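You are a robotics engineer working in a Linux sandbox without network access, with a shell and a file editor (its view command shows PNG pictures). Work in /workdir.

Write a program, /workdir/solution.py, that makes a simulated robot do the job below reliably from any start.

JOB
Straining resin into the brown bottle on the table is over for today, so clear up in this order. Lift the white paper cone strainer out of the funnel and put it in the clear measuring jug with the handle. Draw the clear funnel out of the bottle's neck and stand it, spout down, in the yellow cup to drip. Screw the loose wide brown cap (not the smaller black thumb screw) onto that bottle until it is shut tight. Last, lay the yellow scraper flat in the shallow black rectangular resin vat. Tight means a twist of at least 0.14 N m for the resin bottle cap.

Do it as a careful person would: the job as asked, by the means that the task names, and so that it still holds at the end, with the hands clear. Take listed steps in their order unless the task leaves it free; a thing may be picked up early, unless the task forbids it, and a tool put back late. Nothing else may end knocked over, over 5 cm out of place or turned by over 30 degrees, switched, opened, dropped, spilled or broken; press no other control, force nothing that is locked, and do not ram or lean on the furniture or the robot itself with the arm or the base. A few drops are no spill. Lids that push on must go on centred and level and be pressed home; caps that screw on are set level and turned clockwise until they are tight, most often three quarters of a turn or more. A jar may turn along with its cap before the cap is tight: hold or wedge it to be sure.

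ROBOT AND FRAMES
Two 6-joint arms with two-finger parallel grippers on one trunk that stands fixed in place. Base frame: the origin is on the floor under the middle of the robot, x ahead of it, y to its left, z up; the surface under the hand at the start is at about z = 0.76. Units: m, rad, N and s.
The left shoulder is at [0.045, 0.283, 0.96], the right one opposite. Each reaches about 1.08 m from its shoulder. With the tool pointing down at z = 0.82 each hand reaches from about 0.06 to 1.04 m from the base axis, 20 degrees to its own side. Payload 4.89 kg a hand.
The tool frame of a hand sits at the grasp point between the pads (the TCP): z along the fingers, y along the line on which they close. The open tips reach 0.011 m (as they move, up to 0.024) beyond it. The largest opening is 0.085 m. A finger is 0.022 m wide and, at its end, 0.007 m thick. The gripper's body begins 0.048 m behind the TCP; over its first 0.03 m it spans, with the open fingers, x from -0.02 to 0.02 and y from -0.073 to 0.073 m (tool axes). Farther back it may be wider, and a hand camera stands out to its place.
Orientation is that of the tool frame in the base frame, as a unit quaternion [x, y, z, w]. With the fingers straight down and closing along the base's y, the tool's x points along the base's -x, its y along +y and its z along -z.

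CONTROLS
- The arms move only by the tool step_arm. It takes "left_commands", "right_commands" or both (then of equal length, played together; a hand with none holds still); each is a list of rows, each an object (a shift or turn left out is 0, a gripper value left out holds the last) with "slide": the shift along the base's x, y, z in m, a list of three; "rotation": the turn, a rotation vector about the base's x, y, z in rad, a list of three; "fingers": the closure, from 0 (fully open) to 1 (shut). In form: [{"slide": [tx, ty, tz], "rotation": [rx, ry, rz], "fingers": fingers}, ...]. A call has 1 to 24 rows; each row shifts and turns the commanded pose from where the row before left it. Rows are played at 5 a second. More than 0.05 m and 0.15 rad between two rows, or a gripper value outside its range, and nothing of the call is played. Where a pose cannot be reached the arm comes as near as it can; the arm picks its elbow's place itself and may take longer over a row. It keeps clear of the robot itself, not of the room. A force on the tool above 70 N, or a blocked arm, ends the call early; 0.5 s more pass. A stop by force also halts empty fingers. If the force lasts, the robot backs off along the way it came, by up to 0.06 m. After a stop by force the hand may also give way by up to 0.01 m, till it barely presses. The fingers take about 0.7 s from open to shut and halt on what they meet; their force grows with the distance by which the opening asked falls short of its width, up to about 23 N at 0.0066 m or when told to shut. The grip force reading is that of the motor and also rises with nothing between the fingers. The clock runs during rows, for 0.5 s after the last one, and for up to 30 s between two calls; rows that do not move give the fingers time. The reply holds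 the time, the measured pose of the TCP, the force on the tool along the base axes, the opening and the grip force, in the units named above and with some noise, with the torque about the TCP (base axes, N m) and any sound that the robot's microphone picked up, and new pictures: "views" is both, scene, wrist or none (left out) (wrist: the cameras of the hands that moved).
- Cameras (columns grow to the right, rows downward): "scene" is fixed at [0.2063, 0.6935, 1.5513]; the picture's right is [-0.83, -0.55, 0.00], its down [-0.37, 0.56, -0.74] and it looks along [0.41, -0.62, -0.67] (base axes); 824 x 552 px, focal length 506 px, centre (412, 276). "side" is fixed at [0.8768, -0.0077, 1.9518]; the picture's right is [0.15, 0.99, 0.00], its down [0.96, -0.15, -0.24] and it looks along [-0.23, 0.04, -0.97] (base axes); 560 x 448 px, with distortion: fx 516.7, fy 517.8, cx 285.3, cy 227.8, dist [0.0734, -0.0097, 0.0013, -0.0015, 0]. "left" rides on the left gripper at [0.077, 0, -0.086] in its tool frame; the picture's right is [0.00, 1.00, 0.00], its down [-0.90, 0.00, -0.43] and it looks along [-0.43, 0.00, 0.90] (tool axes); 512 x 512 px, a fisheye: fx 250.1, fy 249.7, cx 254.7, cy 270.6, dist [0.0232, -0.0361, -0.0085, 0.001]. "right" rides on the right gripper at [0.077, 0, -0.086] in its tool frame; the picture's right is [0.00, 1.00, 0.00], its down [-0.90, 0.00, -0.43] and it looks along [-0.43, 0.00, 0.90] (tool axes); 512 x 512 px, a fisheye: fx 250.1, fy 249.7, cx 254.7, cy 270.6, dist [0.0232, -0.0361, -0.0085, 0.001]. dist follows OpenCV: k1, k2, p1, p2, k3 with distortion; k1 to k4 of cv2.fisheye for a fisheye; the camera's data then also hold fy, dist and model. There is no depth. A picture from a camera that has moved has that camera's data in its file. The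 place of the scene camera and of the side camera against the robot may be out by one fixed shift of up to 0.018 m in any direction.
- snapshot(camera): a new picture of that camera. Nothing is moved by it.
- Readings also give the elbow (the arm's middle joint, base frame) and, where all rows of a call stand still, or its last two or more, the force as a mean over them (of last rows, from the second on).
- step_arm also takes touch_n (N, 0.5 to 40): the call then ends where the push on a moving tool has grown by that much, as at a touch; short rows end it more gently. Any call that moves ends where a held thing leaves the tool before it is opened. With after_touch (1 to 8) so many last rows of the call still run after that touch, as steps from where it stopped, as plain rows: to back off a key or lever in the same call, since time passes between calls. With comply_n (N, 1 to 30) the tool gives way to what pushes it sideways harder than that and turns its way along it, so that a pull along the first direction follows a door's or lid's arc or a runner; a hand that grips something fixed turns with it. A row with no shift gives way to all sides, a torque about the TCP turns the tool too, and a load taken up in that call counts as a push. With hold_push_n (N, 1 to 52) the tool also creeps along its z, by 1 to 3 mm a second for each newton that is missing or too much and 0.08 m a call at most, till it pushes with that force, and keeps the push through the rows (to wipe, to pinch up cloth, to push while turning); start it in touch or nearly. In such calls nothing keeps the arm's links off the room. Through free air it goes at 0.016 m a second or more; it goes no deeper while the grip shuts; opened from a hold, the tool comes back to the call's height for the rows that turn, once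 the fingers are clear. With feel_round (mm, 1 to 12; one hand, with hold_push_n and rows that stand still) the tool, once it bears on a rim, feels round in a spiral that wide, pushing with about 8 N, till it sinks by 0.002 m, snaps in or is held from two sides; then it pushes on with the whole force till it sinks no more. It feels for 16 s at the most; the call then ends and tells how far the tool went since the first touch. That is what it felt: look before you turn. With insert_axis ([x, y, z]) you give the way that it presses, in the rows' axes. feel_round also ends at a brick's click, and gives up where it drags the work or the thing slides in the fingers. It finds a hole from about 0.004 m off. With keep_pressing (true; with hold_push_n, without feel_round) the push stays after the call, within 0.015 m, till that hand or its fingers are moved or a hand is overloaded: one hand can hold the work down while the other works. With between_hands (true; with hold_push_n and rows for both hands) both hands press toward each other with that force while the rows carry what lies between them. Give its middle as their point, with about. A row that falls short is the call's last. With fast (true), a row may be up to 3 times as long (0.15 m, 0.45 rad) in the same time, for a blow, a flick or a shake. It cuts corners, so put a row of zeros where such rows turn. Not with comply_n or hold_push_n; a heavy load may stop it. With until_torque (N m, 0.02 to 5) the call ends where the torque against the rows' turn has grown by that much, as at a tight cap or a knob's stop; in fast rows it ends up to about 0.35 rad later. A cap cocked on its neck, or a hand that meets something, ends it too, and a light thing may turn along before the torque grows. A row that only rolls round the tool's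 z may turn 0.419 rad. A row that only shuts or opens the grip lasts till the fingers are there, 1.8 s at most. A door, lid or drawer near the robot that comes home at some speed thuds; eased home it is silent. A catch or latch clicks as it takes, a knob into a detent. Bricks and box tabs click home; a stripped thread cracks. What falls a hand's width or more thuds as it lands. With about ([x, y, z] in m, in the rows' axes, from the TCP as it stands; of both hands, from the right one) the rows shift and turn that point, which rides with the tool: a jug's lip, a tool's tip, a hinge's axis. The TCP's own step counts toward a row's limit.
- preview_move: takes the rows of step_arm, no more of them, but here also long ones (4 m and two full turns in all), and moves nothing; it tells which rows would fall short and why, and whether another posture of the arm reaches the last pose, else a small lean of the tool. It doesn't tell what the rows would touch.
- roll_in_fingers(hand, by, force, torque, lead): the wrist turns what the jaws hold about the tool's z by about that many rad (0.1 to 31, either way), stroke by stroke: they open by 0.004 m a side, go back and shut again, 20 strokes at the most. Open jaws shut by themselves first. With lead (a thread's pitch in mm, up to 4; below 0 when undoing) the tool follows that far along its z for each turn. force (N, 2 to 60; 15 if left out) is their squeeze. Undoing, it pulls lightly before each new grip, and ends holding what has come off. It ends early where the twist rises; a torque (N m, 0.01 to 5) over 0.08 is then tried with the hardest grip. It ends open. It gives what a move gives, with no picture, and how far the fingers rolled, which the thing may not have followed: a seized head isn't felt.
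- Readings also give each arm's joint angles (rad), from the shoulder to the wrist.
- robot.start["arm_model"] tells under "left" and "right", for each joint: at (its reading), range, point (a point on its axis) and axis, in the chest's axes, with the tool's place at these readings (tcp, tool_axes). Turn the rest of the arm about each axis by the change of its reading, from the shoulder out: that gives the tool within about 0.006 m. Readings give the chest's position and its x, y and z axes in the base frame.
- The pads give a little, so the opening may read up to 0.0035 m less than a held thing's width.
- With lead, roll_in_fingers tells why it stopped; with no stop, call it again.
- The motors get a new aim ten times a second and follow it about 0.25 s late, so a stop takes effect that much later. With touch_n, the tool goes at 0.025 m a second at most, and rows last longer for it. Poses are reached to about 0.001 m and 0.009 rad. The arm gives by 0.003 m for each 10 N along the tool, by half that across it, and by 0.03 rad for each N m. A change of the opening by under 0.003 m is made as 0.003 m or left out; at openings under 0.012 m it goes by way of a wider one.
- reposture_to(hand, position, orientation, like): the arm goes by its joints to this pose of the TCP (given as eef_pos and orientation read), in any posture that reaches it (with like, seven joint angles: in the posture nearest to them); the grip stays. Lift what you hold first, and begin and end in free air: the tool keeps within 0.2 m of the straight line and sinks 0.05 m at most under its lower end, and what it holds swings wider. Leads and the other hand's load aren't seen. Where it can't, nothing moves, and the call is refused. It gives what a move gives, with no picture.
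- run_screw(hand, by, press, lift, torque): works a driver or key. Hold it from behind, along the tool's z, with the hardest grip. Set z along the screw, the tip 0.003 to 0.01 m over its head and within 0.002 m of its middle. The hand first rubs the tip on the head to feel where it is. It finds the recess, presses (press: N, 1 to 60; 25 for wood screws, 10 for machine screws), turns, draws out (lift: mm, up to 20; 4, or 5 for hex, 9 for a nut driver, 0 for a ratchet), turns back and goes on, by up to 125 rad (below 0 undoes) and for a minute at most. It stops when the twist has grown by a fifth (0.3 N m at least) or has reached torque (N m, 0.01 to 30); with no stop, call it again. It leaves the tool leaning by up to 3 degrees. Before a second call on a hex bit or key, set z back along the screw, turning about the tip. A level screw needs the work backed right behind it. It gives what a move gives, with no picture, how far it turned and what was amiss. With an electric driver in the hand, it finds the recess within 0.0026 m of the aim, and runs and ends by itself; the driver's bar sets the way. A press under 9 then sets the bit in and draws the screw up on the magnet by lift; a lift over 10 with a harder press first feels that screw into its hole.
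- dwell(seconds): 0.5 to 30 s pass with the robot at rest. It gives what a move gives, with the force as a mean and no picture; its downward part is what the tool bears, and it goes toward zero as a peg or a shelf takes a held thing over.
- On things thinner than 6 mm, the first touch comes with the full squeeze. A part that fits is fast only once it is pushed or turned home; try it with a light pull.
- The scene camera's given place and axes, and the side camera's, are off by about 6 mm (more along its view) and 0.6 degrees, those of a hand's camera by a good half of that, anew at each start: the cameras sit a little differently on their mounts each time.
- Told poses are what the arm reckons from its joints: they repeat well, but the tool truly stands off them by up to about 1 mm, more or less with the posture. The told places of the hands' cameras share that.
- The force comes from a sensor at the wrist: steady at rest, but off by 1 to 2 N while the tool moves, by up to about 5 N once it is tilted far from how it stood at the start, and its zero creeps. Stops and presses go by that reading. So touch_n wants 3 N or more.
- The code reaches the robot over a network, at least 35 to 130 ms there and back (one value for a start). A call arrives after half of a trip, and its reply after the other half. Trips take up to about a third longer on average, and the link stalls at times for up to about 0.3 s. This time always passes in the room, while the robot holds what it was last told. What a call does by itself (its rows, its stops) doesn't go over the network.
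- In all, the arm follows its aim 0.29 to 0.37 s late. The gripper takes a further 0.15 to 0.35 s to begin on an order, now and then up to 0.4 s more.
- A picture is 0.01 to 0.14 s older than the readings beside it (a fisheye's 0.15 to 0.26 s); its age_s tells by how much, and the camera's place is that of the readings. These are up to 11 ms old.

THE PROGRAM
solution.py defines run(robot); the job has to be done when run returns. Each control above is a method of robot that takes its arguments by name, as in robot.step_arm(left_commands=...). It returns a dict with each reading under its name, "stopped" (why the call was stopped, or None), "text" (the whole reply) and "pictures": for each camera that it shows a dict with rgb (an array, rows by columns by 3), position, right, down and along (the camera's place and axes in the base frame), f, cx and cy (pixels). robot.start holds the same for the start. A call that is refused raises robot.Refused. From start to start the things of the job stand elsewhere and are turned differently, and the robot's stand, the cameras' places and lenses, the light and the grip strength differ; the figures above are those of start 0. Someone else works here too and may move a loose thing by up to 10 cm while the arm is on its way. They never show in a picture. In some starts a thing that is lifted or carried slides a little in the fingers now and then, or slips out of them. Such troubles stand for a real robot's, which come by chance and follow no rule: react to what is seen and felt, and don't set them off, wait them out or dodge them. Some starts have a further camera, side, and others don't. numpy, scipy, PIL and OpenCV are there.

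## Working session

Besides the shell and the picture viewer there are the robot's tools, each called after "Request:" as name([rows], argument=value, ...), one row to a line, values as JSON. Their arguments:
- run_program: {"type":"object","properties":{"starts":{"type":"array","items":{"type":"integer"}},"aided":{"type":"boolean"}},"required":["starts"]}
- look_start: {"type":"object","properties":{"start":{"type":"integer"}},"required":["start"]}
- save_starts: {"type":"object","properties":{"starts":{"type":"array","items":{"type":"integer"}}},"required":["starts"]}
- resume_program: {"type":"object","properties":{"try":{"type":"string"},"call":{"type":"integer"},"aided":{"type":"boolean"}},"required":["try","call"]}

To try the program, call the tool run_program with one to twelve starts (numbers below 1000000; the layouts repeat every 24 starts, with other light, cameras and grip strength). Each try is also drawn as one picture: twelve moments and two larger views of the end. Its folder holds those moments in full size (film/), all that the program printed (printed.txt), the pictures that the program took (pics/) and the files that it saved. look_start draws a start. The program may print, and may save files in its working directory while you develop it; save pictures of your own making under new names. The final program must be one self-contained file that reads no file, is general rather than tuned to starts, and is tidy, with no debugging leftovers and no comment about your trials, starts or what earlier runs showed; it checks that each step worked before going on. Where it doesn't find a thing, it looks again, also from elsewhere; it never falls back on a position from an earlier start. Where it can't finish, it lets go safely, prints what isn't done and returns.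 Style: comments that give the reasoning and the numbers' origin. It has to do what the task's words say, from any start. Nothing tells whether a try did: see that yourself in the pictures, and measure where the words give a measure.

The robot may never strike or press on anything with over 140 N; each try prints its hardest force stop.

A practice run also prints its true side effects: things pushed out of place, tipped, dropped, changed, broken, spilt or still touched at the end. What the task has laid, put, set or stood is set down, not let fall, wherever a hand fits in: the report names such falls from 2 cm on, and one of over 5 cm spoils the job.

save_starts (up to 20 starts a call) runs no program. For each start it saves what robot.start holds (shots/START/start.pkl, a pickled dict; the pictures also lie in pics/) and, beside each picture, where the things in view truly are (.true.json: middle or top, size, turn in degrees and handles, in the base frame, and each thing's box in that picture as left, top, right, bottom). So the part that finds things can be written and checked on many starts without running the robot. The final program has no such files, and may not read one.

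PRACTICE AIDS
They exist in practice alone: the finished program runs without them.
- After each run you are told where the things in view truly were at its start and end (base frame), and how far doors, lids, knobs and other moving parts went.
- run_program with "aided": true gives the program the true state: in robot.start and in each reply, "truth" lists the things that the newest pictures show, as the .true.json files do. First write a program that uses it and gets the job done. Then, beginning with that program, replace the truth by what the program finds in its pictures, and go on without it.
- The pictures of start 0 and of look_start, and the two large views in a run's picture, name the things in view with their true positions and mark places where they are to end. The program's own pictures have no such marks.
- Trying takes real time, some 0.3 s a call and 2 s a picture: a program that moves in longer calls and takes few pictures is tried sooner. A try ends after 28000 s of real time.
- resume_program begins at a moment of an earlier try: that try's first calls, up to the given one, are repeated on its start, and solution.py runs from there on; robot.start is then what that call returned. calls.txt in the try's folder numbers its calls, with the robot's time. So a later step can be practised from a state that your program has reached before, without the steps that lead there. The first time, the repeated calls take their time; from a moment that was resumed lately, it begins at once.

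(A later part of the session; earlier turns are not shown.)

```bash
cd /workdir && wc -l src/*.py dev/*.py && cat src/70_job.py
```

```text
    29 src/00_head.py
    59 src/10_geometry.py
   180 src/20_camera.py
   227 src/30_shapes.py
   109 src/40_room.py
   139 src/50_arm.py
   221 src/60_cell.py
   307 src/70_job.py
   199 src/80_steps.py
     6 dev/build.py
    55 dev/cal.py
     6 dev/crops.py
     6 dev/ed.py
    73 dev/fake.py
    64 dev/hook.py
    17 dev/lg.py
    61 dev/mini.py
    15 dev/mont.py
    31 dev/mount_check.py
    64 dev/off.py
    16 dev/res.py
  1470 dev/sol.py
    16 dev/t_cling.py
    97 dev/util.py
  3467 total
# ---------------------------------------------------------------------------------------------
# How each thing is handled
# ---------------------------------------------------------------------------------------------

# Heights of the things' lowest points where they rest.
STRAINER_IN_FUNNEL, STRAINER_IN_JUG = 0.917, 0.828
FUNNEL_IN_BOTTLE, FUNNEL_IN_CUP = 0.891, 0.792
CAP_ON_NECK = 0.915
VAT_FLOOR = 0.764


def tool_frame(place, pointing, closing):
    closing = unit(closing - pointing * (closing @ pointing))
    return frame(place, np.stack([np.cross(closing, pointing), closing, pointing], 1))


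def strainer_grips():
    """The paper's wall pinched at the rim, fingers along the cone, away from the ears."""
    grips = []
    for angle in np.radians([40, 57, 73, 90, 107, 123, 140]):
        for side in (0, np.pi):
            rim = strainer_rim(angle + side)
            normal = np.cross(rim, strainer_rim(angle + side + 0.01) - rim)
            grips += [(tool_frame(rim - 0.004 * unit(rim), -unit(rim), way * normal), 0.0) for way in (-1, 1)]
    return grips


def funnel_grips():
    """The funnel's wall, which leans 29.5 degrees, pinched with the tips 0.018 down from the rim.
    Its hanging tab lies under one of the strainer's ears, along x, so grips there cost more."""
    grips = []
    for out in heading(AROUND[::3]):
        pointing = -np.sin(0.515) * out - np.cos(0.515) * UP
        grips += [(tool_frame(0.042 * out + 0.086 * UP - 0.006 * pointing, pointing, way * out), 3.0 * (abs(out[0]) > 0.7))
                  for way in (-1, 1)]
    return grips


def from_above(place, yaw, lean, opening, floor):
    """A grip with the tips' lower corners at the height floor, leaned about the line on which the fingers close."""
    pointing = np.sin(lean) * heading(yaw) - np.cos(lean) * UP
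    height = floor + tip_reach(opening) * np.cos(lean) + 0.011 * abs(np.sin(lean))
    return tool_frame(np.array([*place, height]) - 0.015 * np.sin(lean) * heading(yaw), pointing, heading(yaw + np.pi / 2))


def cap_grips():
    """Across the cap, with the tips 0.007 above its lower edge; leaned only to reach farther."""
    return [(from_above((0, 0), yaw, lean, 0.043, 0.007 - 0.01 * abs(lean)), 4 * abs(lean))
            for yaw in AROUND[::3] for lean in (0, 0.12, -0.12, 0.25, -0.25, 0.35, -0.35, 0.45)]


def scraper_grips():
    """Across the handle near the scraper's middle of weight, with the tips 0.002 above the table."""
    return [(from_above((along, 0), yaw, lean, 0.023, 0.002), 2 * abs(lean) + 10 * abs(along - 0.015))
            for along in (0.003, 0.015, 0.03) for yaw in (0, np.pi) for lean in np.arange(-4, 5) * 0.12]


class Handling:
    """How a thing is taken and put.

    grips: tool frames in the thing's frame, each with a cost. opening: of the fingers on the way in.
    width: the readings that a good grip gives. release: the opening that lets go.
    into: what it is put in, where it rests at the height rest; the hand aims for rest + short.
    play: how well it must be lined up. dip: how steeply the other hand best looks down at that.
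    """

    def __init__(self, grips, opening, width, release, into, rest, short, play, dip):
        self.grips, self.grip_costs = map(np.array, zip(*grips))
        self.opening, self.width, self.release = opening, width, release
        self.into, self.rest, self.short, self.play, self.dip = into, rest, short, play, dip


# The two cones are let go just short of home, where they would wedge; the cap and the scraper go on till they touch.
HANDLING = {
    "strainer": Handling(strainer_grips(), 0.03, (0.0008, 0.007), 0.02, "jug", STRAINER_IN_JUG, 0.006, 0.006, 0.45),
    "funnel": Handling(funnel_grips(), 0.025, (0.0008, 0.007), 0.016, "cup", FUNNEL_IN_CUP, 0.006, 0.004, 0.45),
    "cap": Handling(cap_grips(), 0.066, (0.038, 0.047), 0.06, "bottle", CAP_ON_NECK, -0.002, 0.0008, 0.15),
    "scraper": Handling(scraper_grips(), 0.05, (0.016, 0.026), 0.038, "vat", VAT_FLOOR, -0.001, 0.0015, 0.6),
}
BOTTLE_WIDTH = 0.069, 0.079
HOVER = 0.07        # drawn back so far along the fingers, a hand has the grip's place in the middle of its picture


# ---------------------------------------------------------------------------------------------
# Taking and putting
# ---------------------------------------------------------------------------------------------

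class Hands(Cell):

    def __init__(self, robot):
        super().__init__(robot)
        self.misses = []        # (name, grip) of grips that have failed

    def holds(self, hand):
        name = self.load[hand][0]
        narrowest, widest = BOTTLE_WIDTH if name == "bottle" else HANDLING[name].width
        return narrowest < self.opening(hand) < widest

    def clear_of(self, others, bottom):
        """How far to lift a thing whose lowest point is at the height bottom, to be well clear of the others."""
        tops = [self.things[other][2, 3] + BULK[other][-1][3] for other in others]
        return max(max(tops, default=TABLE) + 0.02 - bottom, 0.04)

    def places(self, name):
        """The poses in which a thing may be put down."""
        how = HANDLING[name]
        container = self.things[how.into]
        yaws = azimuth(container[:3, 0]) + (np.array([0, np.pi]) if name == "scraper" else AROUND[::3])
        return np.array([standing(*container[:2, 3], yaw, how.rest + how.short) for yaw in yaws])

    def placing_costs(self, hand, name, hold):
        """The hand's poses for putting a thing down at each of its places, and their costs with the way in and out."""
        how = HANDLING[name]
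        poses = poses_of(hand, self.places(name) @ np.linalg.inv(hold))
        way_in = np.r_[poses, shifted(poses, self.clear_of([how.into], how.rest) * UP)]
        costs = np.r_[self.cost(hand, way_in, how.release, (name, hold), (how.into, "table"), parked=True),
                      self.cost(hand, backed(poses, HOVER), how.release, (), absent=(name,), parked=True)]
        return poses, costs.reshape(3, -1).sum(0)

    def plan_pick(self, name):
        """(cost, hand, grip) that leave most room, both at the thing and where it is to go."""
        how, pile, picks, best = HANDLING[name], self.pile(name), [], (np.inf, None, None)
        lift = self.clear_of(pile[:-1], self.things[name][2, 3])
        grip_costs = how.grip_costs + sum(2.0 * (abs(how.grips - grip)[:, :3, 3].max(1) < 0.025)
                                          * (abs(how.grips[:, :3, 1] @ grip[:3, 1]) > 0.85)
                                          for missed, grip in self.misses if missed == name)
        for hand in SIDE:
            poses = poses_of(hand, self.things[name] @ how.grips)
            keys = np.r_[poses, backed(poses, HOVER), shifted(poses, lift * UP)]
            costs = self.cost(hand, keys, how.opening, (), (*pile, "table"), parked=True).reshape(3, -1).sum(0)
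            costs += grip_costs + 0.1 * abs(poses[:, 3] - Posture(hand, tools_of(poses)).plane)
            picks += zip(costs, [hand] * len(costs), how.grips, poses[:, 3])
        for cost, hand, grip, yaw in sorted(picks, key=lambda pick: pick[0]):
            if cost >= min(best[0], BLOCKED):
                break
            goals, later = self.placing_costs(hand, name, np.linalg.inv(grip))
            cost += (later + 0.1 * abs(goals[:, 3] - yaw)).min()
            if cost < best[0]:
                best = cost, hand, grip
        return best

    def grip(self, hand, name, grip, opening):
        """Take hold of a thing, with a fresh look before each stage of the way in. False if it has been moved."""
        planned = self.things[name] @ grip
        self.park(OTHER[hand])
        self.go(hand, backed(poses_of(hand, planned)[0], HOVER), opening)
        for now, then in ((HOVER, HOVER / 2), (HOVER / 2, 0)):
            if not self.spot(name, self.look(hand)):
                raise Trouble(f"the {name} is not where it was")
            seen = self.things[name] @ grip
            if abs(seen - planned)[:3, 3].max() > 0.012 or abs(seen - planned)[:3, :3].max() > 0.2:
                self.draw_back(hand, HOVER - now)
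                return False
            pose = poses_of(hand, seen)[0]
            self.slide(hand, [backed(pose, now - 0.005), backed(pose, then)], 0.01, touch=3.5)
            if norm(self.pose(hand)[:3] - backed(pose, then)[:3]) > 0.004:
                self.misses.append((name, grip))
                raise Trouble(f"the fingers met something on the way to the {name}")
        self.set_fingers(hand, 0)
        self.load[hand] = name, np.linalg.inv(self.tool(hand)) @ self.things[name]
        if not self.holds(hand):
            self.load[hand] = None
            self.set_fingers(hand, opening)
            self.misses.append((name, grip))
            raise Trouble(f"the fingers missed the {name}")
        return True

    def take(self, name):
        """Grip a thing with the hand that suits best, and return that hand."""
        for _ in range(4):
            cost, hand, grip = self.plan_pick(name)
            if cost >= BLOCKED:
                raise Trouble(f"no hand can get at the {name}")
            if self.grip(hand, name, grip, HANDLING[name].opening):
                return hand
        raise Trouble(f"the {name} does not stay in place")

    def lift(self, hand, height, step=0.012):
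        self.slide(hand, [shifted(self.pose(hand), height * UP)], step)

    def lift_clear(self, hand):
        """Lift the load straight out of whatever it is in or on."""
        name = self.load[hand][0]
        points = carry(self.things[name], bulk_points(name))
        under = [other for other, pose in self.things.items() if other in SHAPES and other != name
                 and bulk_distance(other, pose, np.r_[points, [self.things[name][:3, 3]]]).min() < 0.01]
        if under or points[:, 2].min() < TABLE + 0.02:
            self.lift(hand, self.clear_of(under, points[:, 2].min()))

    def draw_back(self, hand, distance=HOVER):
        if distance:
            self.slide(hand, [backed(self.pose(hand), distance)], 0.015)

    def watch(self, hand, target, dip, busy):
        """Have a hand look at a place from the side: clear of the other arm at the poses busy, and across the
        line on which that arm's camera looks. Where there is no room for that, it looks on from where it is."""
        way, distance, steeper = (np.ravel(a) for a in np.meshgrid(np.radians(np.arange(-135, 136, 15)),
                                                                  (0.22, 0.29, 0.38, 0.5, 0.7), (0, 0.2, 0.4)))
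        slope = dip + steeper
        poses = np.c_[np.zeros((len(way), 3)), way, np.maximum(np.pi / 2 - slope - CAMERA_LEAN - 0.15, 0), 0 * way]
        sight = np.cos(slope)[:, None] * heading(way) - np.sin(slope)[:, None] * UP
        poses[:, :3] = target - distance[:, None] * sight - tools_of(poses)[:, :3, :3] @ CAMERA
        line = np.linspace(target - 0.07 * sight, target - distance[:, None] * sight, 12, axis=1)
        others = self.body(OTHER[hand], np.array(busy)).all.reshape(1, -1, 4)
        hidden = gap(np.dstack([line, np.zeros(line.shape[:2])]), others) < 0.015
        for name, pose in self.things.items():
            if norm(pose[:2, 3] - target[:2]) > 0.025:
                hidden |= bulk_distance(name, pose, line).min(1) < 0.015
        costs = self.cost(hand, poses, OPEN, parked=True) + crowding(gap(self.body(hand, poses, OPEN).all, others) - 0.02)
        costs += 5 * hidden + 3 * distance + 2 * steeper
        costs += 2 * np.cos(way - azimuth(target - carry(tool_of(busy[0]), CAMERA))) ** 4
        for k in np.argsort(costs)[:3]:
            if costs[k] < BLOCKED:
                with contextlib.suppress(NoWay):
                    return self.go(hand, poses[k], OPEN)

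    def line_up(self, name, into, views):
        """A level shift that betters how a held thing and its container were seen to lie to each other.

        Only what lies across each line of sight is used: there a thing's two flanks give its middle,
        and the camera's own errors are the same for both things.
        """
        lines, offsets = list(0.15 * np.eye(3)), [0.0] * 3      # a weak pull towards no shift
        freedom = np.array([0.005, 0.005, 0.002, 1e-5, 1e-5, 1e-5])
        for view in views:
            shifts = []
            for thing in (name, into):
                old = self.things[thing]
                pose, support = fit(SHAPES[thing], old, self.unblocked(thing, [view], old), freedom, 0.006)
                shifts += [(pose - old)[:3, 3]] * (support > 0.3)
            if len(shifts) == 2:
                lines.append(unit(np.cross(self.things[into][:3, 3] - view.eye, UP)))
                offsets.append(lines[-1] @ (shifts[1] - shifts[0]))
        return np.linalg.lstsq(lines, offsets, rcond=None)[0]

    def aim(self, hand, choice):
        """The pose for putting the load down at one of its places, from new pictures of both."""
        name = self.load[hand][0]
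        into, views = HANDLING[name].into, self.look(*SIDE)
        if not self.holds(hand):
            raise Trouble(f"the {name} has slipped out of the fingers")
        self.check_load(hand, views)
        if not self.spot(into, views):
            raise Trouble(f"the {into} is not where it was")
        pose = poses_of(hand, self.places(name)[choice] @ np.linalg.inv(self.load[hand][1]))[0]
        return shifted(pose, self.line_up(name, into, views))

    def bring(self, hand, height):
        """Carry the load to a height above its place and line it up. Returns which place, and the pose for it."""
        name, goal = self.load[hand][0], None
        how = HANDLING[name]
        for _ in range(8):
            if goal is None:
                poses, costs = self.placing_costs(hand, name, self.load[hand][1])
                choice = np.argmin(costs + 0.1 * abs(poses[:, 3] - self.pose(hand)[3]))
                if costs[choice] >= BLOCKED:
                    raise Trouble(f"the {name} can't be brought to the {how.into}")
                goal = poses[choice]
                if norm(shifted(goal, height * UP) - self.pose(hand)) > 0.03:
                    self.park(OTHER[hand])
                    self.go(hand, shifted(goal, height * UP))
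                self.watch(OTHER[hand], self.things[how.into][:3, 3] + BULK[how.into][-1][3] * UP, how.dip,
                           [self.pose(hand), goal, backed(goal, HOVER)])
            goal = self.aim(hand, choice)
            off = goal - self.pose(hand)
            if norm(off[:2]) > 0.02 or norm(off[3:]) > 0.25:
                goal = None
                continue
            self.slide(hand, [shifted(goal, height * UP)], 0.01)
            if norm(off[:2]) < how.play:
                break
        if goal is None:
            raise Trouble(f"the {how.into} does not stay in place")
        return choice, goal

    def put(self, hand):
        """Let the load down into its place in two stages, looking after each, and let go only once it is there."""
        name = self.load[hand][0]
        how = HANDLING[name]
        height = self.clear_of([how.into], how.rest)
        for attempt in range(6):
            choice, goal = self.bring(hand, height)
            goal[:2] += self.random.normal(size=2) * 0.0005 * attempt       # not the same miss again
            for stage in (height / 2 + 0.005, 0):
                touched = self.slide(hand, [shifted(goal, stage * UP)], 0.005, touch=3)
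                # On the container's rim it stays 0.013 or more too high.
                if self.pose(hand)[2] > goal[2] + stage + 0.008 or norm((self.aim(hand, choice) - goal)[:2]) > 0.012:
                    break
            else:
                if touched and how.short > 0:
                    self.lift(hand, 0.004)
                self.load[hand] = None
                self.set_fingers(hand, how.release)
                self.things[name] = standing(*self.things[how.into][:2, 3], azimuth(self.things[name][:3, 0]), how.rest)
                self.draw_back(hand)
                return
            self.lift(hand, goal[2] + height - self.pose(hand)[2])
        raise Trouble(f"the {name} does not go into the {how.into}")

    def in_place(self, name):
        """Whether a thing was last seen resting properly in its container."""
        how, pose = HANDLING[name], self.things[name]
        cone = name in ("strainer", "funnel")       # these may lean in their holders
        return (norm(pose[:2, 3] - self.things[how.into][:2, 3]) < 0.025
                and abs(pose[2, 3] - how.rest) < (0.015 if cone else 0.005) and tilt_of(pose) < (0.35 if cone else 0.1))
```

```bash
cd /workdir && cat src/80_steps.py
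```

```text
# ---------------------------------------------------------------------------------------------
# The job
# ---------------------------------------------------------------------------------------------

# Poses of the left hand for looking over the table, mirrored for the right: high and near the robot, where
# nothing stands, and turned all ways, which is what calibrates the cameras.
TOUR = np.array([(0.55, 0.30, 1.13, -1.3, 0.15, 0), (0.60, 0.46, 1.15, -0.25, 0.55, 0), (0.58, 0.20, 1.28, 0, 1.1, 0),
                 (0.60, 0.17, 1.15, 0, 0.5, 0), (0.56, 0.20, 1.13, 1.3, 0.15, 0)])


class Job(Hands):

    def tour(self, hands):
        """Pictures of the whole table from the given hands."""
        views = []
        for left in TOUR:
            goals = {hand: left * [1, SIDE[hand], 1, SIDE[hand], 1, 1] for hand in hands}
            count = max(len(spaced([self.pose(hand), goal], 0.045, 0.14)) for hand, goal in goals.items())
            self.call("step_arm", views="wrist", **{
                f"{hand}_commands": self.rows(hand, np.linspace(self.pose(hand), goal, count)[1:]) + [{}] * 2
                for hand, goal in goals.items()})
            views += self.views_in_reading(hands)
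        return views

    def survey(self):
        """Look over the table with both hands, calibrate their cameras, and find everything."""
        views = self.views_in_reading(SIDE) + self.tour(SIDE)
        table = table_colour(views)
        for hand in SIDE:
            self.mount[hand] = calibrate([view for view in views if view.hand == hand], table)
        lamp = find_lamp(views)
        if lamp is not None:
            self.things.update({"lamp": lamp, "lamp stand": lamp @ frame([0.17, 0, 0])})
        for name in ("strainer", "cup", "jug", "vat", "scraper", "cap"):        # tall things first: they hide others
            pose, score = find(name, self.unblocked(name, views), STRAINER_IN_FUNNEL if name == "strainer" else TABLE)
            if score < SURE:
                raise Trouble(f"the {name} was not found")
            self.things[name] = pose
            if name == "strainer":      # it hides what holds it
                self.things["funnel"] = frame((FUNNEL_IN_BOTTLE - STRAINER_IN_FUNNEL) * UP) @ pose
                self.things["bottle"] = standing(*pose[:2, 3])
        known = [carry(pose, bulk_points(name, 0.008)) for name, pose in self.things.items() if name in SHAPES]
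        self.clutter = Clutter(*clutter_heights([view.without(known) for view in views], table))

    def recover(self):
        """After trouble: get both hands clear, and look for everything again."""
        for hand in SIDE:
            if self.load[hand] and not self.holds(hand):
                self.load[hand] = None
        for hand in SIDE:
            if self.load[hand]:
                self.lift_clear(hand)
            else:
                here, back = self.cost(hand, np.array([self.pose(hand), backed(self.pose(hand), HOVER)]))
                if back < here:
                    self.draw_back(hand)
        for hand in SIDE:
            self.park(hand)
        views = self.look(*SIDE)
        for name in {self.pile(name)[-1] for name in SHAPES} - {load[0] for load in self.load.values() if load}:
            self.spot(name, views)

    # --- strainer, funnel, scraper, and the cap as far as the neck

    def move(self, name):
        """Take a thing and put it in its container, going on from wherever that was left off."""
        hand = next((hand for hand, load in self.load.items() if load and load[0] == name), None)
        if hand is None:
            if self.in_place(name):
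                return
            in_funnel = name == "strainer" and "funnel" in self.pile(name)
            hand = self.take(name)
            if in_funnel:
                self.part_from_funnel(hand)
            self.lift_clear(hand)
        self.check_load(hand, self.look(hand))
        self.put(hand)
        if not (self.spot(name, self.look(*SIDE)) and self.in_place(name)):
            raise Trouble(f"the {name} does not rest properly in the {HANDLING[name].into}")

    def funnel_seated(self, views):
        """Whether the funnel's outline fits better in the bottle's neck than hanging from the lifted strainer."""
        x, y = self.things["bottle"][:2, 3]
        cone = carry(self.things["strainer"], np.r_[[np.zeros(3)], strainer_rim(AROUND)])
        views = [view.without([cone]) for view in views]
        freedom = np.array([0.005, 0.005, 0.001, 0.1, 0.1, 1])
        seated, *hanging = (fit(SHAPES["funnel"], standing(x, y, 0, FUNNEL_IN_BOTTLE + rise), views, freedom)[1]
                            for rise in (0, 0.014, 0.019, 0.024))
        return seated > 1.2 * max(hanging)

    def part_from_funnel(self, hand):
        """Wet paper clings. Lift it only so far that the funnel's spout stays in the neck, till the funnel is back down."""
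        pose = self.pose(hand)
        self.watch(OTHER[hand], self.things["bottle"][:3, 3] + 0.2 * UP, 0.2, [pose, shifted(pose, 0.08 * UP)])
        self.lift(hand, 0.026, 0.006)
        for _ in range(10):
            self.call("dwell", seconds=5)
            if self.funnel_seated(self.look(OTHER[hand])):
                return
            self.call("step_arm", **{f"{hand}_commands": [{"slide": [0, 0, way * 0.012]} for way in (-1, 1) * 3]})
        raise Trouble("the funnel clings to the strainer")

    # --- screwing the cap

    def screwing_poses(self, hand, spots):
        """The hand upright on the cap over spots (n, 3), from one end of its last joint's travel to the other."""
        poses = np.zeros((len(spots), 6))
        poses[:, :2], poses[:, 2] = spots[:, :2], CAP_ON_NECK + 0.029
        poses[:, 3] = Posture(hand, tools_of(poses)).plane
        return poses[:, None] + np.linspace(2.75, -2.75, 9)[:, None] * np.eye(6)[3]

    def plan_hold(self, hand):
        """How a hand best holds the bottle for the other to screw: (cost, hand, grip, a shift to a roomier spot)."""
        bottle, other, absent = self.things["bottle"], OTHER[hand], ("bottle", "cap")
        shifts = np.array([np.zeros(3)] + [far * way for far in (0.04, 0.08, 0.12, 0.16, 0.21) for way in heading(AROUND[::3])])
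        screwing = self.screwing_poses(other, bottle[:3, 3] + shifts)
        costs = self.cost(other, np.r_[screwing, shifted(screwing, 0.04 * UP)].reshape(-1, 6), 0.06, absent=absent, parked=True)
        spot_costs = 2 * costs.reshape(2, len(shifts), -1).max((0, 2)) + 5 * norm(shifts) + 0.5 * shifts.any(1)
        grips = np.array([[*(bottle[:2, 3] - 0.004 * heading(way)[:2]), z, way, np.pi / 2 - pitch, 0.0]
                          for way in np.radians(np.arange(-120, 121, 8)) for z, pitch in ((0.85, 0.45), (0.862, 0.3))])
        way_in = self.cost(hand, np.r_[grips, backed(grips, 0.035), backed(grips, HOVER)], OPEN, absent=absent, parked=True)
        way_in, options = way_in.reshape(3, -1).sum(0), []
        spots = np.argsort(spot_costs)[:30]
        screwers = self.body(other, screwing[spots].reshape(-1, 6), 0.06).all.reshape(len(spots), -1, 4)
        for j in np.argsort(way_in)[:14]:
            paths = np.linspace(np.tile(grips[j], (len(spots), 1)), shifted(grips[j], shifts[spots]), 7, axis=1)
            grip = np.linalg.inv(bottle) @ tool_of(grips[j])
            costs = self.cost(hand, paths.reshape(-1, 6), 0.075, ("bottle", np.linalg.inv(grip)), ("table",), absent, True)
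            costs = 2 * costs.reshape(len(spots), -1).max(1)
            costs += 2 * crowding(gap(Body(hand, paths[:, -1], 0.075).all, screwers) - 0.01) + spot_costs[spots]
            options.append((way_in[j] + costs.min(), hand, grip, shifts[spots[costs.argmin()]]))
        return min(options, key=lambda option: option[0])

    def shift_bottle(self, hand, goal):
        """Move the held bottle, just off the table, with its cap."""
        if norm(goal[:3] - self.pose(hand)[:3]) > 0.01:
            cap = self.things.pop("cap")
            try:
                self.slide(hand, [shifted(self.pose(hand), 0.004 * UP), shifted(goal, 0.004 * UP), goal], 0.01)
            finally:
                self.things["cap"] = standing(*self.things["bottle"][:2, 3], 0, cap[2, 3])

    def close_bottle(self):
        """Set the cap on the neck. Then one hand holds the bottle, where there is room, and the other screws."""
        self.move("cap")
        for _ in range(4):
            cost, holder, grip, shift = min(map(self.plan_hold, SIDE), key=lambda option: option[0])
            if cost >= BLOCKED:
                raise Trouble("there is no room to hold the bottle")
            if self.grip(holder, "bottle", grip, OPEN):
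                break
        else:
            raise Trouble("the bottle does not stay in place")
        home = self.pose(holder)
        try:
            self.shift_bottle(holder, shifted(home, shift))
            self.screw(OTHER[holder])
        finally:
            self.park(OTHER[holder])
            self.shift_bottle(holder, home)
            self.load[holder] = None
            self.set_fingers(holder, OPEN)
            self.draw_back(holder)

    def screw(self, hand):
        pose = self.screwing_poses(hand, self.things["bottle"][None, :3, 3])[0, 4]
        self.go(hand, shifted(pose, 0.04 * UP), 0.06)
        if not self.spot("cap", self.look(hand), 0.03):
            raise Trouble("the cap is not on the bottle")
        pose[:2] = self.things["cap"][:2, 3]
        self.slide(hand, [shifted(pose, 0.035 * UP), pose], 0.01)
        reply = self.call("roll_in_fingers", hand=hand, by=14, force=20, torque=0.25, lead=4)
        self.lift(hand, 0.04, 0.02)
        if "torque asked" not in str(reply["stopped"]):
            raise Trouble("the cap does not tighten")


def run(robot):
    job = Job(robot)
    steps = [("put the strainer in the jug", lambda: job.move("strainer")),
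             ("stand the funnel in the cup", lambda: job.move("funnel")),
             ("screw the cap onto the bottle", job.close_bottle),
             ("lay the scraper in the vat", lambda: job.move("scraper"))]
    try:
        job.survey()
        while steps:
            for attempt in range(4):
                try:
                    steps[0][1]()
                    break
                except Trouble:
                    if attempt == 3:
                        raise
                    job.recover()
            steps.pop(0)
        for hand in SIDE:
            job.park(hand)
    except Trouble as trouble:
        print("Not done:", trouble)
```

```bash
cd /workdir && cat src/00_head.py src/60_cell.py && cat dev/hook.py
```

```text
"""Clear up after straining resin.

Strainer into the jug, funnel into the cup, cap onto the bottle, scraper into the vat.
Everything is found with the two hand cameras; base frame, metres, radians and newtons throughout.
"""
import contextlib
import copy

import cv2
import numpy as np
from scipy import ndimage
from scipy.optimize import least_squares
from scipy.spatial.transform import Rotation

TABLE = 0.76                            # height of the table top, as given
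WORK_AREA = (0.30, 1.16, -0.72, 0.72)   # x from, to and y from, to: what the two hands can reach of it
UP = np.array([0.0, 0.0, 1.0])
SIDE = {"left": 1, "right": -1}
OTHER = {"left": "right", "right": "left"}


class Trouble(Exception):
    """A step did not work out."""


class NoWay(Trouble):
    """A move was not begun, since no clear way was found for it."""


# ---------------------------------------------------------------------------------------------
# The robot in its room: moving and looking
# ---------------------------------------------------------------------------------------------

OPEN = 0.085
SURE = 0.25         # the score from which a thing counts as found; things score 0.4 to 0.8 in the clear


def closure(opening):
    """The gripper value for an opening."""
    return float(np.clip(1 - opening / 0.087, 0, 1)) if opening < OPEN else 0.0


def parking(hand):
    """Out of the other arm's way and clear of all things, with the camera on the middle of the table."""
    return np.array([0.44, SIDE[hand] * 0.44, 1.15, -SIDE[hand] * 0.7, 0.35, 0.0])


class Cell:
    """The robot, and what it knows of the room."""

    def __init__(self, robot):
        self.robot, self.reading = robot, robot.start
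        self.mount = {hand: np.zeros(6) for hand in SIDE}
        self.things = {}                                # name: its pose, as last seen or carried to
        self.load = {hand: None for hand in SIDE}       # (name, its pose in the tool frame)
        self.clutter = None
        self.random = np.random.default_rng(0)

    # --- readings

    def call(self, control, **arguments):
        """Use one of the robot's controls, and keep track of what the hands carry."""
        try:
            self.reading = getattr(self.robot, control)(**arguments)
        except self.robot.Refused as refusal:
            raise Trouble(f"{control} was refused: {refusal}") from refusal
        for hand, load in self.load.items():
            if load:
                self.things[load[0]] = self.tool(hand) @ load[1]
        return self.reading

    def tool(self, hand):
        return frame(self.reading[f"{hand}_eef_pos"], Rotation.from_quat(self.reading[f"{hand}_orientation"]).as_matrix())

    def pose(self, hand):
        return poses_of(hand, self.tool(hand))[0]

    def opening(self, hand):
        return float(np.clip(self.reading[f"{hand}_width"], 0, OPEN))

    def body(self, hand, poses=None, opening=None, load=None):
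        """The arm at some poses; as it is now, in whatever is left out."""
        load = self.load[hand] if load is None else load
        return Body(hand, self.pose(hand) if poses is None else poses, self.opening(hand) if opening is None else opening,
                    carry(load[1], bulk_points(load[0])) if load else np.zeros((0, 3)))

    # --- planning

    def cost(self, hand, poses, opening=None, load=None, touching=(), absent=(), parked=False):
        """How hemmed in the arm is at each pose; BLOCKED or more if it can't be there.

        Fingers and load may meet what touching names; things in absent don't count. With parked, the
        other arm is taken to be parked by then.
        """
        load = self.load[hand] if load is None else load
        body = self.body(hand, poses, opening, load)
        behind = np.hstack([body.links, body.gripper])
        gaps = [body.slack, gap(body.gripper, body.forearm), body.gripper[..., 0].min(1) - 0.2]   # 0.2: the trunk
        for name, pose in self.things.items():
            if name not in absent and not (load and name == load[0]):
                spheres = behind if name in touching else body.all
                gaps.append((bulk_distance(name, pose, spheres[..., :3]) - spheres[..., 3]).min(1))
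        spheres = behind if "table" in touching else body.all
        gaps.append((spheres[..., 2] - spheres[..., 3]).min(1) - TABLE)
        if self.clutter:
            # The clutter is known too large, so reaching up to 0.02 into it is costly but not ruled out.
            clear = (self.clutter.distance(body.all[..., :3]) - body.all[..., 3]).min(1)
            gaps.append(np.maximum(clear, (clear + 0.02) / 3))
        other = Body(OTHER[hand], parking(OTHER[hand]), OPEN) if parked else self.body(OTHER[hand], load=())
        gaps.append(gap(body.all, other.all) - 0.01)
        return crowding(np.array(gaps)).sum(0)

    def route(self, hand, goal, **conditions):
        """Corners of a roomy way to the goal: the best of some plain ways, then bettered by random changes."""
        start = self.pose(hand)

        def best_of(ways):
            paths = [spaced([start, *way, goal], 0.02, 0.12) for way in ways]
            costs = self.cost(hand, np.concatenate(paths), **conditions)
            costs = np.split(costs, np.cumsum([len(path) for path in paths])[:-1])
            best = int(np.argmin([cost.sum() + 0.04 * len(cost) for cost in costs]))
            return ways[best], costs[best]

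        ways = [[]]
        for height in (0.86, 0.94, 1.02, 1.1, 1.18):
            for pull in (0.0, 0.1, 0.2):        # towards the robot, to come out from under the lamp
                ends = [shifted(end, np.array([-np.clip(end[0] - 0.6, 0, pull), 0, max(height - end[2], 0)]))
                        for end in (start, goal)]
                ways += [ends, ends[:1], ends[1:]]
        way, cost = best_of(ways)
        for spread in (0.08, 0.08, 0.05, 0.05, 0.03, 0.03):
            if cost.max() < max(cost[0], cost[-1]) + 0.1 < BLOCKED:
                break
            corners = np.array(way if len(way) > 1 else spaced([start, *way, goal], 0.01, 0.05))
            corners = corners if len(way) > 1 else corners[[len(corners) // 3, 2 * len(corners) // 3]]
            scale = spread * np.array([1, 1, 1, 3, 0, 0] if self.load[hand] else [1, 1, 1, 3, 2, 2])
            way, cost = best_of([way] + [list(corners + self.random.normal(size=corners.shape) * scale)
                                         for _ in range(30)])
        blocked = cost >= BLOCKED
        if blocked[-1] or blocked[np.argmin(blocked):].any():       # a way out of a tight spot is allowed
            raise NoWay(f"the {hand} arm has no clear way")
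        return [*way, goal]

    # --- moving

    def rows(self, hand, poses):
        tools = np.r_[[self.tool(hand)], tools_of(poses)]
        turns = Rotation.from_matrix(tools[1:, :3, :3] @ np.swapaxes(tools[:-1, :3, :3], 1, 2)).as_rotvec()
        return [{"slide": slide.tolist(), "rotation": rotation.tolist()}
                for slide, rotation in zip(np.diff(tools[:, :3, 3], axis=0), turns)]

    def slide(self, hand, corners, step=0.035, opening=None, touch=None):
        """Go straight through the corners. With touch (N), stop at a touch and tell whether there was one."""
        poses = []
        for a, b in zip([self.pose(hand), *corners], corners):
            poses += [a] * bool(poses) + list(spaced([a, b], step, 3.5 * step)[1:])     # a pause keeps a corner sharp
        options = {"touch_n": touch} if touch else {}
        for first in range(0, len(poses), 24):
            rows = self.rows(hand, poses[first:first + 24])
            if opening is not None:
                rows[0]["fingers"] = closure(opening)
            stopped = self.call("step_arm", **{f"{hand}_commands": rows}, **options)["stopped"]
            if stopped and touch and "as was asked" in stopped:
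                return True
            if stopped:
                raise Trouble(f"the {hand} arm was stopped: {stopped}")
        if norm(self.pose(hand)[:3] - corners[-1][:3]) > 0.008:
            raise Trouble(f"the {hand} arm fell short")
        return False

    def go(self, hand, goal, opening=None, **conditions):
        """Go to a pose round whatever is in the way, more gently with a load."""
        widest = None if opening is None else max(opening, self.opening(hand))
        self.slide(hand, self.route(hand, goal, opening=widest, **conditions), 0.025 if self.load[hand] else 0.038, opening)

    def set_fingers(self, hand, opening):
        self.call("step_arm", **{f"{hand}_commands": [{"fingers": closure(opening)}]})

    def park(self, hand):
        goal = parking(hand)
        if self.load[hand]:
            goal[4:] = self.pose(hand)[4:]
        if norm(self.pose(hand) - goal) > 0.03:
            self.go(hand, goal, None if self.load[hand] else OPEN)

    # --- looking

    def views_in_reading(self, hands):
        views = []
        for hand in hands:
            view = View(self.reading["pictures"][hand], self.tool(hand), self.opening(hand), self.mount[hand])
            view.hand, view.other_arm = hand, self.body(OTHER[hand], load=()).all[0]
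            views.append(view)
        return views

    def look(self, *hands):
        """New pictures. A row at rest comes first, since a picture is up to 0.26 s older than its readings."""
        self.call("step_arm", views="wrist", **{f"{hand}_commands": [{}] for hand in hands})
        return self.views_in_reading(hands)

    def unblocked(self, name, views, place=None):
        """The views less what stands before a thing's place in them, or before the table if no place is given."""
        result = []
        for view in views:
            limit = np.inf if place is None else norm(carry(place, SHAPES[name].points).mean(0) - view.eye)
            bodies = [carry(pose, bulk_points(other)) for other, pose in self.things.items()
                      if other in ("strainer", "funnel", "bottle", "cup", "cap", "scraper") and other != name]
            result.append(view.without([body for body in bodies if norm(body.mean(0) - view.eye) < limit],
                                       view.other_arm[norm(view.other_arm[:, :3] - view.eye) < limit]))
        return result

    def pile(self, name):
        """The things that stand in or on one another with this one, itself among them, from the bottom up."""
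        held = [load[0] for load in self.load.values() if load]
        near = [other for other, pose in self.things.items() if other in SHAPES and other not in held
                and norm(pose[:2, 3] - self.things[name][:2, 3]) < 0.025]
        return sorted({name, *near}, key=lambda other: self.things[other][2, 3])

    def note(self, name, pose):
        """Keep a thing's new pose. If it has been moved, so has the rest of its pile."""
        shift = (pose - self.things[name])[:3, 3] * [1, 1, 0]
        for other in self.pile(name) if norm(shift) > 0.015 else []:
            self.things[other] = frame(shift) @ self.things[other]
        self.things[name] = pose

    def spot(self, name, views, far=0.115):
        """Find a thing again where it was, or as far from there as someone may have moved it. Tells whether it was."""
        shape, old = SHAPES[name], self.things[name]
        freedom = LOOSE if old[2, 3] > TABLE + 0.002 else ON_LEVEL
        views = self.unblocked(name, views, old)
        pose, support = fit(shape, old, views, freedom)
        score = support * colour_match(shape, pose, views)
        other, other_score = find(name, views, old[2, 3], old[:2, 3], far)
        if other_score > 1.15 * score:
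            yaw = azimuth(old[:3, 0]) - azimuth(other[:3, 0])      # of the yaws that look alike, take the nearest
            pose = other @ standing(0, 0, np.round(yaw / shape.period) * shape.period if shape.period else yaw, 0)
            pose, score = fit(shape, pose, views, freedom)[0], other_score
        if score > SURE:
            self.note(name, pose)
        return score > SURE

    def check_load(self, hand, views):
        """See how the load sits in the fingers now."""
        name, shape = self.load[hand][0], SHAPES[self.load[hand][0]]
        views = self.unblocked(name, views, self.things[name])
        pose, support = fit(shape, self.things[name], views, IN_GRIP, 0.008, self.tool(hand))
        self.things[name], self.load[hand] = pose, (name, np.linalg.inv(self.tool(hand)) @ pose)
        return support


# ---- development hook (not part of the final program)
import time as _time, json as _json, pickle as _pickle
_TN={'strainer':'paint strainer','funnel':'funnel','cup':'plastic cup','jug':'measuring jug','bottle':'grey resin bottle','cap':'resin bottle cap','vat':'resin vat','scraper':'plastic scraper'}
_MID={'strainer':0.063,'funnel':0.043,'cup':0.05,'jug':0.072,'bottle':0.084,'cap':0.011,'vat':0.0135,'scraper':0.005}
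_LOG=open('log.txt','w'); _N=[0]
def _log(*a): print(*a,file=_LOG,flush=True)
def _truth(r):
    t=r.get('truth') or []
    if isinstance(t,dict): t=t.get('things',t)
    return {x['name']:x for x in t}
def _err(job,name):
    t=_truth(job.reading).get(_TN.get(name))
    if name not in job.things: return ''
    p=job.things[name]; s=f'{name} {p[:3,3].round(3).tolist()} tilt {np.degrees(tilt_of(p)):.0f} yaw {np.degrees(azimuth(p[:3,0])):.0f}'
    if not t: return s
    c=np.array(t['centre'],float)
    if name=='jug': c-=0.0145*heading(np.radians(t['yaw']))
    if name=='funnel': c-=0.0045*heading(np.radians(t['yaw']))
    return s+f" | err {((carry(p,_MID[name]*UP)-c)*1000).round().astype(int).tolist()} tilt {t['tilt']} yaw {t['yaw']}"
def _fmt(x):
    if isinstance(x,np.ndarray): return str(x.round(4 if abs(x).max()<0.02 else 3).tolist()) if x.size<=6 else '.'
    if isinstance(x,(float,np.floating)): return f'{x:.3f}'
    if isinstance(x,(tuple,list)): return '('+' '.join(_fmt(y) for y in x)+')' if len(x)<7 else '..'
    if isinstance(x,(str,int,bool,np.bool_)) or x is None: return str(x)
    return '.'
def _wrap(cls,n,after=None):
    if not hasattr(cls,n): return
    f=getattr(cls,n)
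    def g(self,*a,**k):
        t=_time.process_time()
        try: r=f(self,*a,**k)
        except Exception as e:
            _log(f'#{_N[0]} {n}',_fmt(a),'RAISED',repr(e)[:200]); raise
        _log(f"#{_N[0]} t{self.reading['time']:.0f} {n}",_fmt([x for x in a if not isinstance(x,list)]),'->',_fmt(r),after(self,*a,**k) if after else '',f'cpu {_time.process_time()-t:.1f}' if _time.process_time()-t>1 else '')
        return r
    setattr(cls,n,g)
_call=Cell.call; _STATE={}
def _c(self,control,**k):
    _N[0]+=1
    r=_call(self,control,**k)
    extra=[l for l in r.get('text','').split('\n') if l and 'joints allow' not in l and not l.startswith(('left_','right_','chest','time'))]
    if extra:
        if 'as was asked' in extra[0]: extra[0]='touch'
        _log(f'#{_N[0]}',control,'STOP',extra[:4],[np.round(r[h+'_eef_pos'],3).tolist() for h in SIDE if h+'_commands' in k or k.get('hand')==h])
    if r.get('pictures'):
        _STATE[_N[0]]=dict(things={n:p.copy() for n,p in self.things.items()},load=dict(self.load),mount=dict(self.mount),reading={k:v for k,v in r.items() if k!='pictures'})
        _pickle.dump(_STATE,open('state.pkl','wb'))
    return r
Cell.call=_c
_cm=colour_match; _SC=[]
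def colour_match(shape,pose,views):
    r=_cm(shape,pose,views); _SC.append((round(_FS[-1],2),round(r,2))); return r
_fit=fit; _FS=[0]
def fit(*a,**k):
    r=_fit(*a,**k); _FS.append(r[1]); return r
def _scores():
    s=sorted(set(_SC),key=lambda x:-x[0]*x[1])[:2]; del _SC[:]; return str(s)
_wrap(Job,'spot',lambda s,n,*a,**k:_err(s,n)+' '+_scores())
_wrap(Job,'check_load',lambda s,h,*a,**k:(_err(s,s.load[h][0]) if s.load[h] else 'LOST')+f' w {s.opening(h):.4f}')
_wrap(Job,'survey',lambda s:_pickle.dump((s.things,s.clutter.field,s.clutter.origin,s.mount),open('survey.pkl','wb')) or _scores()[:0]+' '.join(f'{n} {p[:2,3].round(3).tolist()}' for n,p in s.things.items()))
_wrap(Job,'funnel_seated',lambda s,*a,**k:str((_truth(s.reading).get('funnel') or {}).get('foot_top_z'))+f' {np.round(_FS[-4:],2)}')
_wrap(Job,'grip',lambda s,h,*a,**k:f'w {s.opening(h):.4f}')
_wrap(Job,'line_up',lambda s,*a,**k:f'{np.round(_FS[-4:],2)}')
for _n in ('plan_pick','plan_hold','move','put','close_bottle','bring','watch','recover','screw','find_dropped'): _wrap(Job,_n)
```

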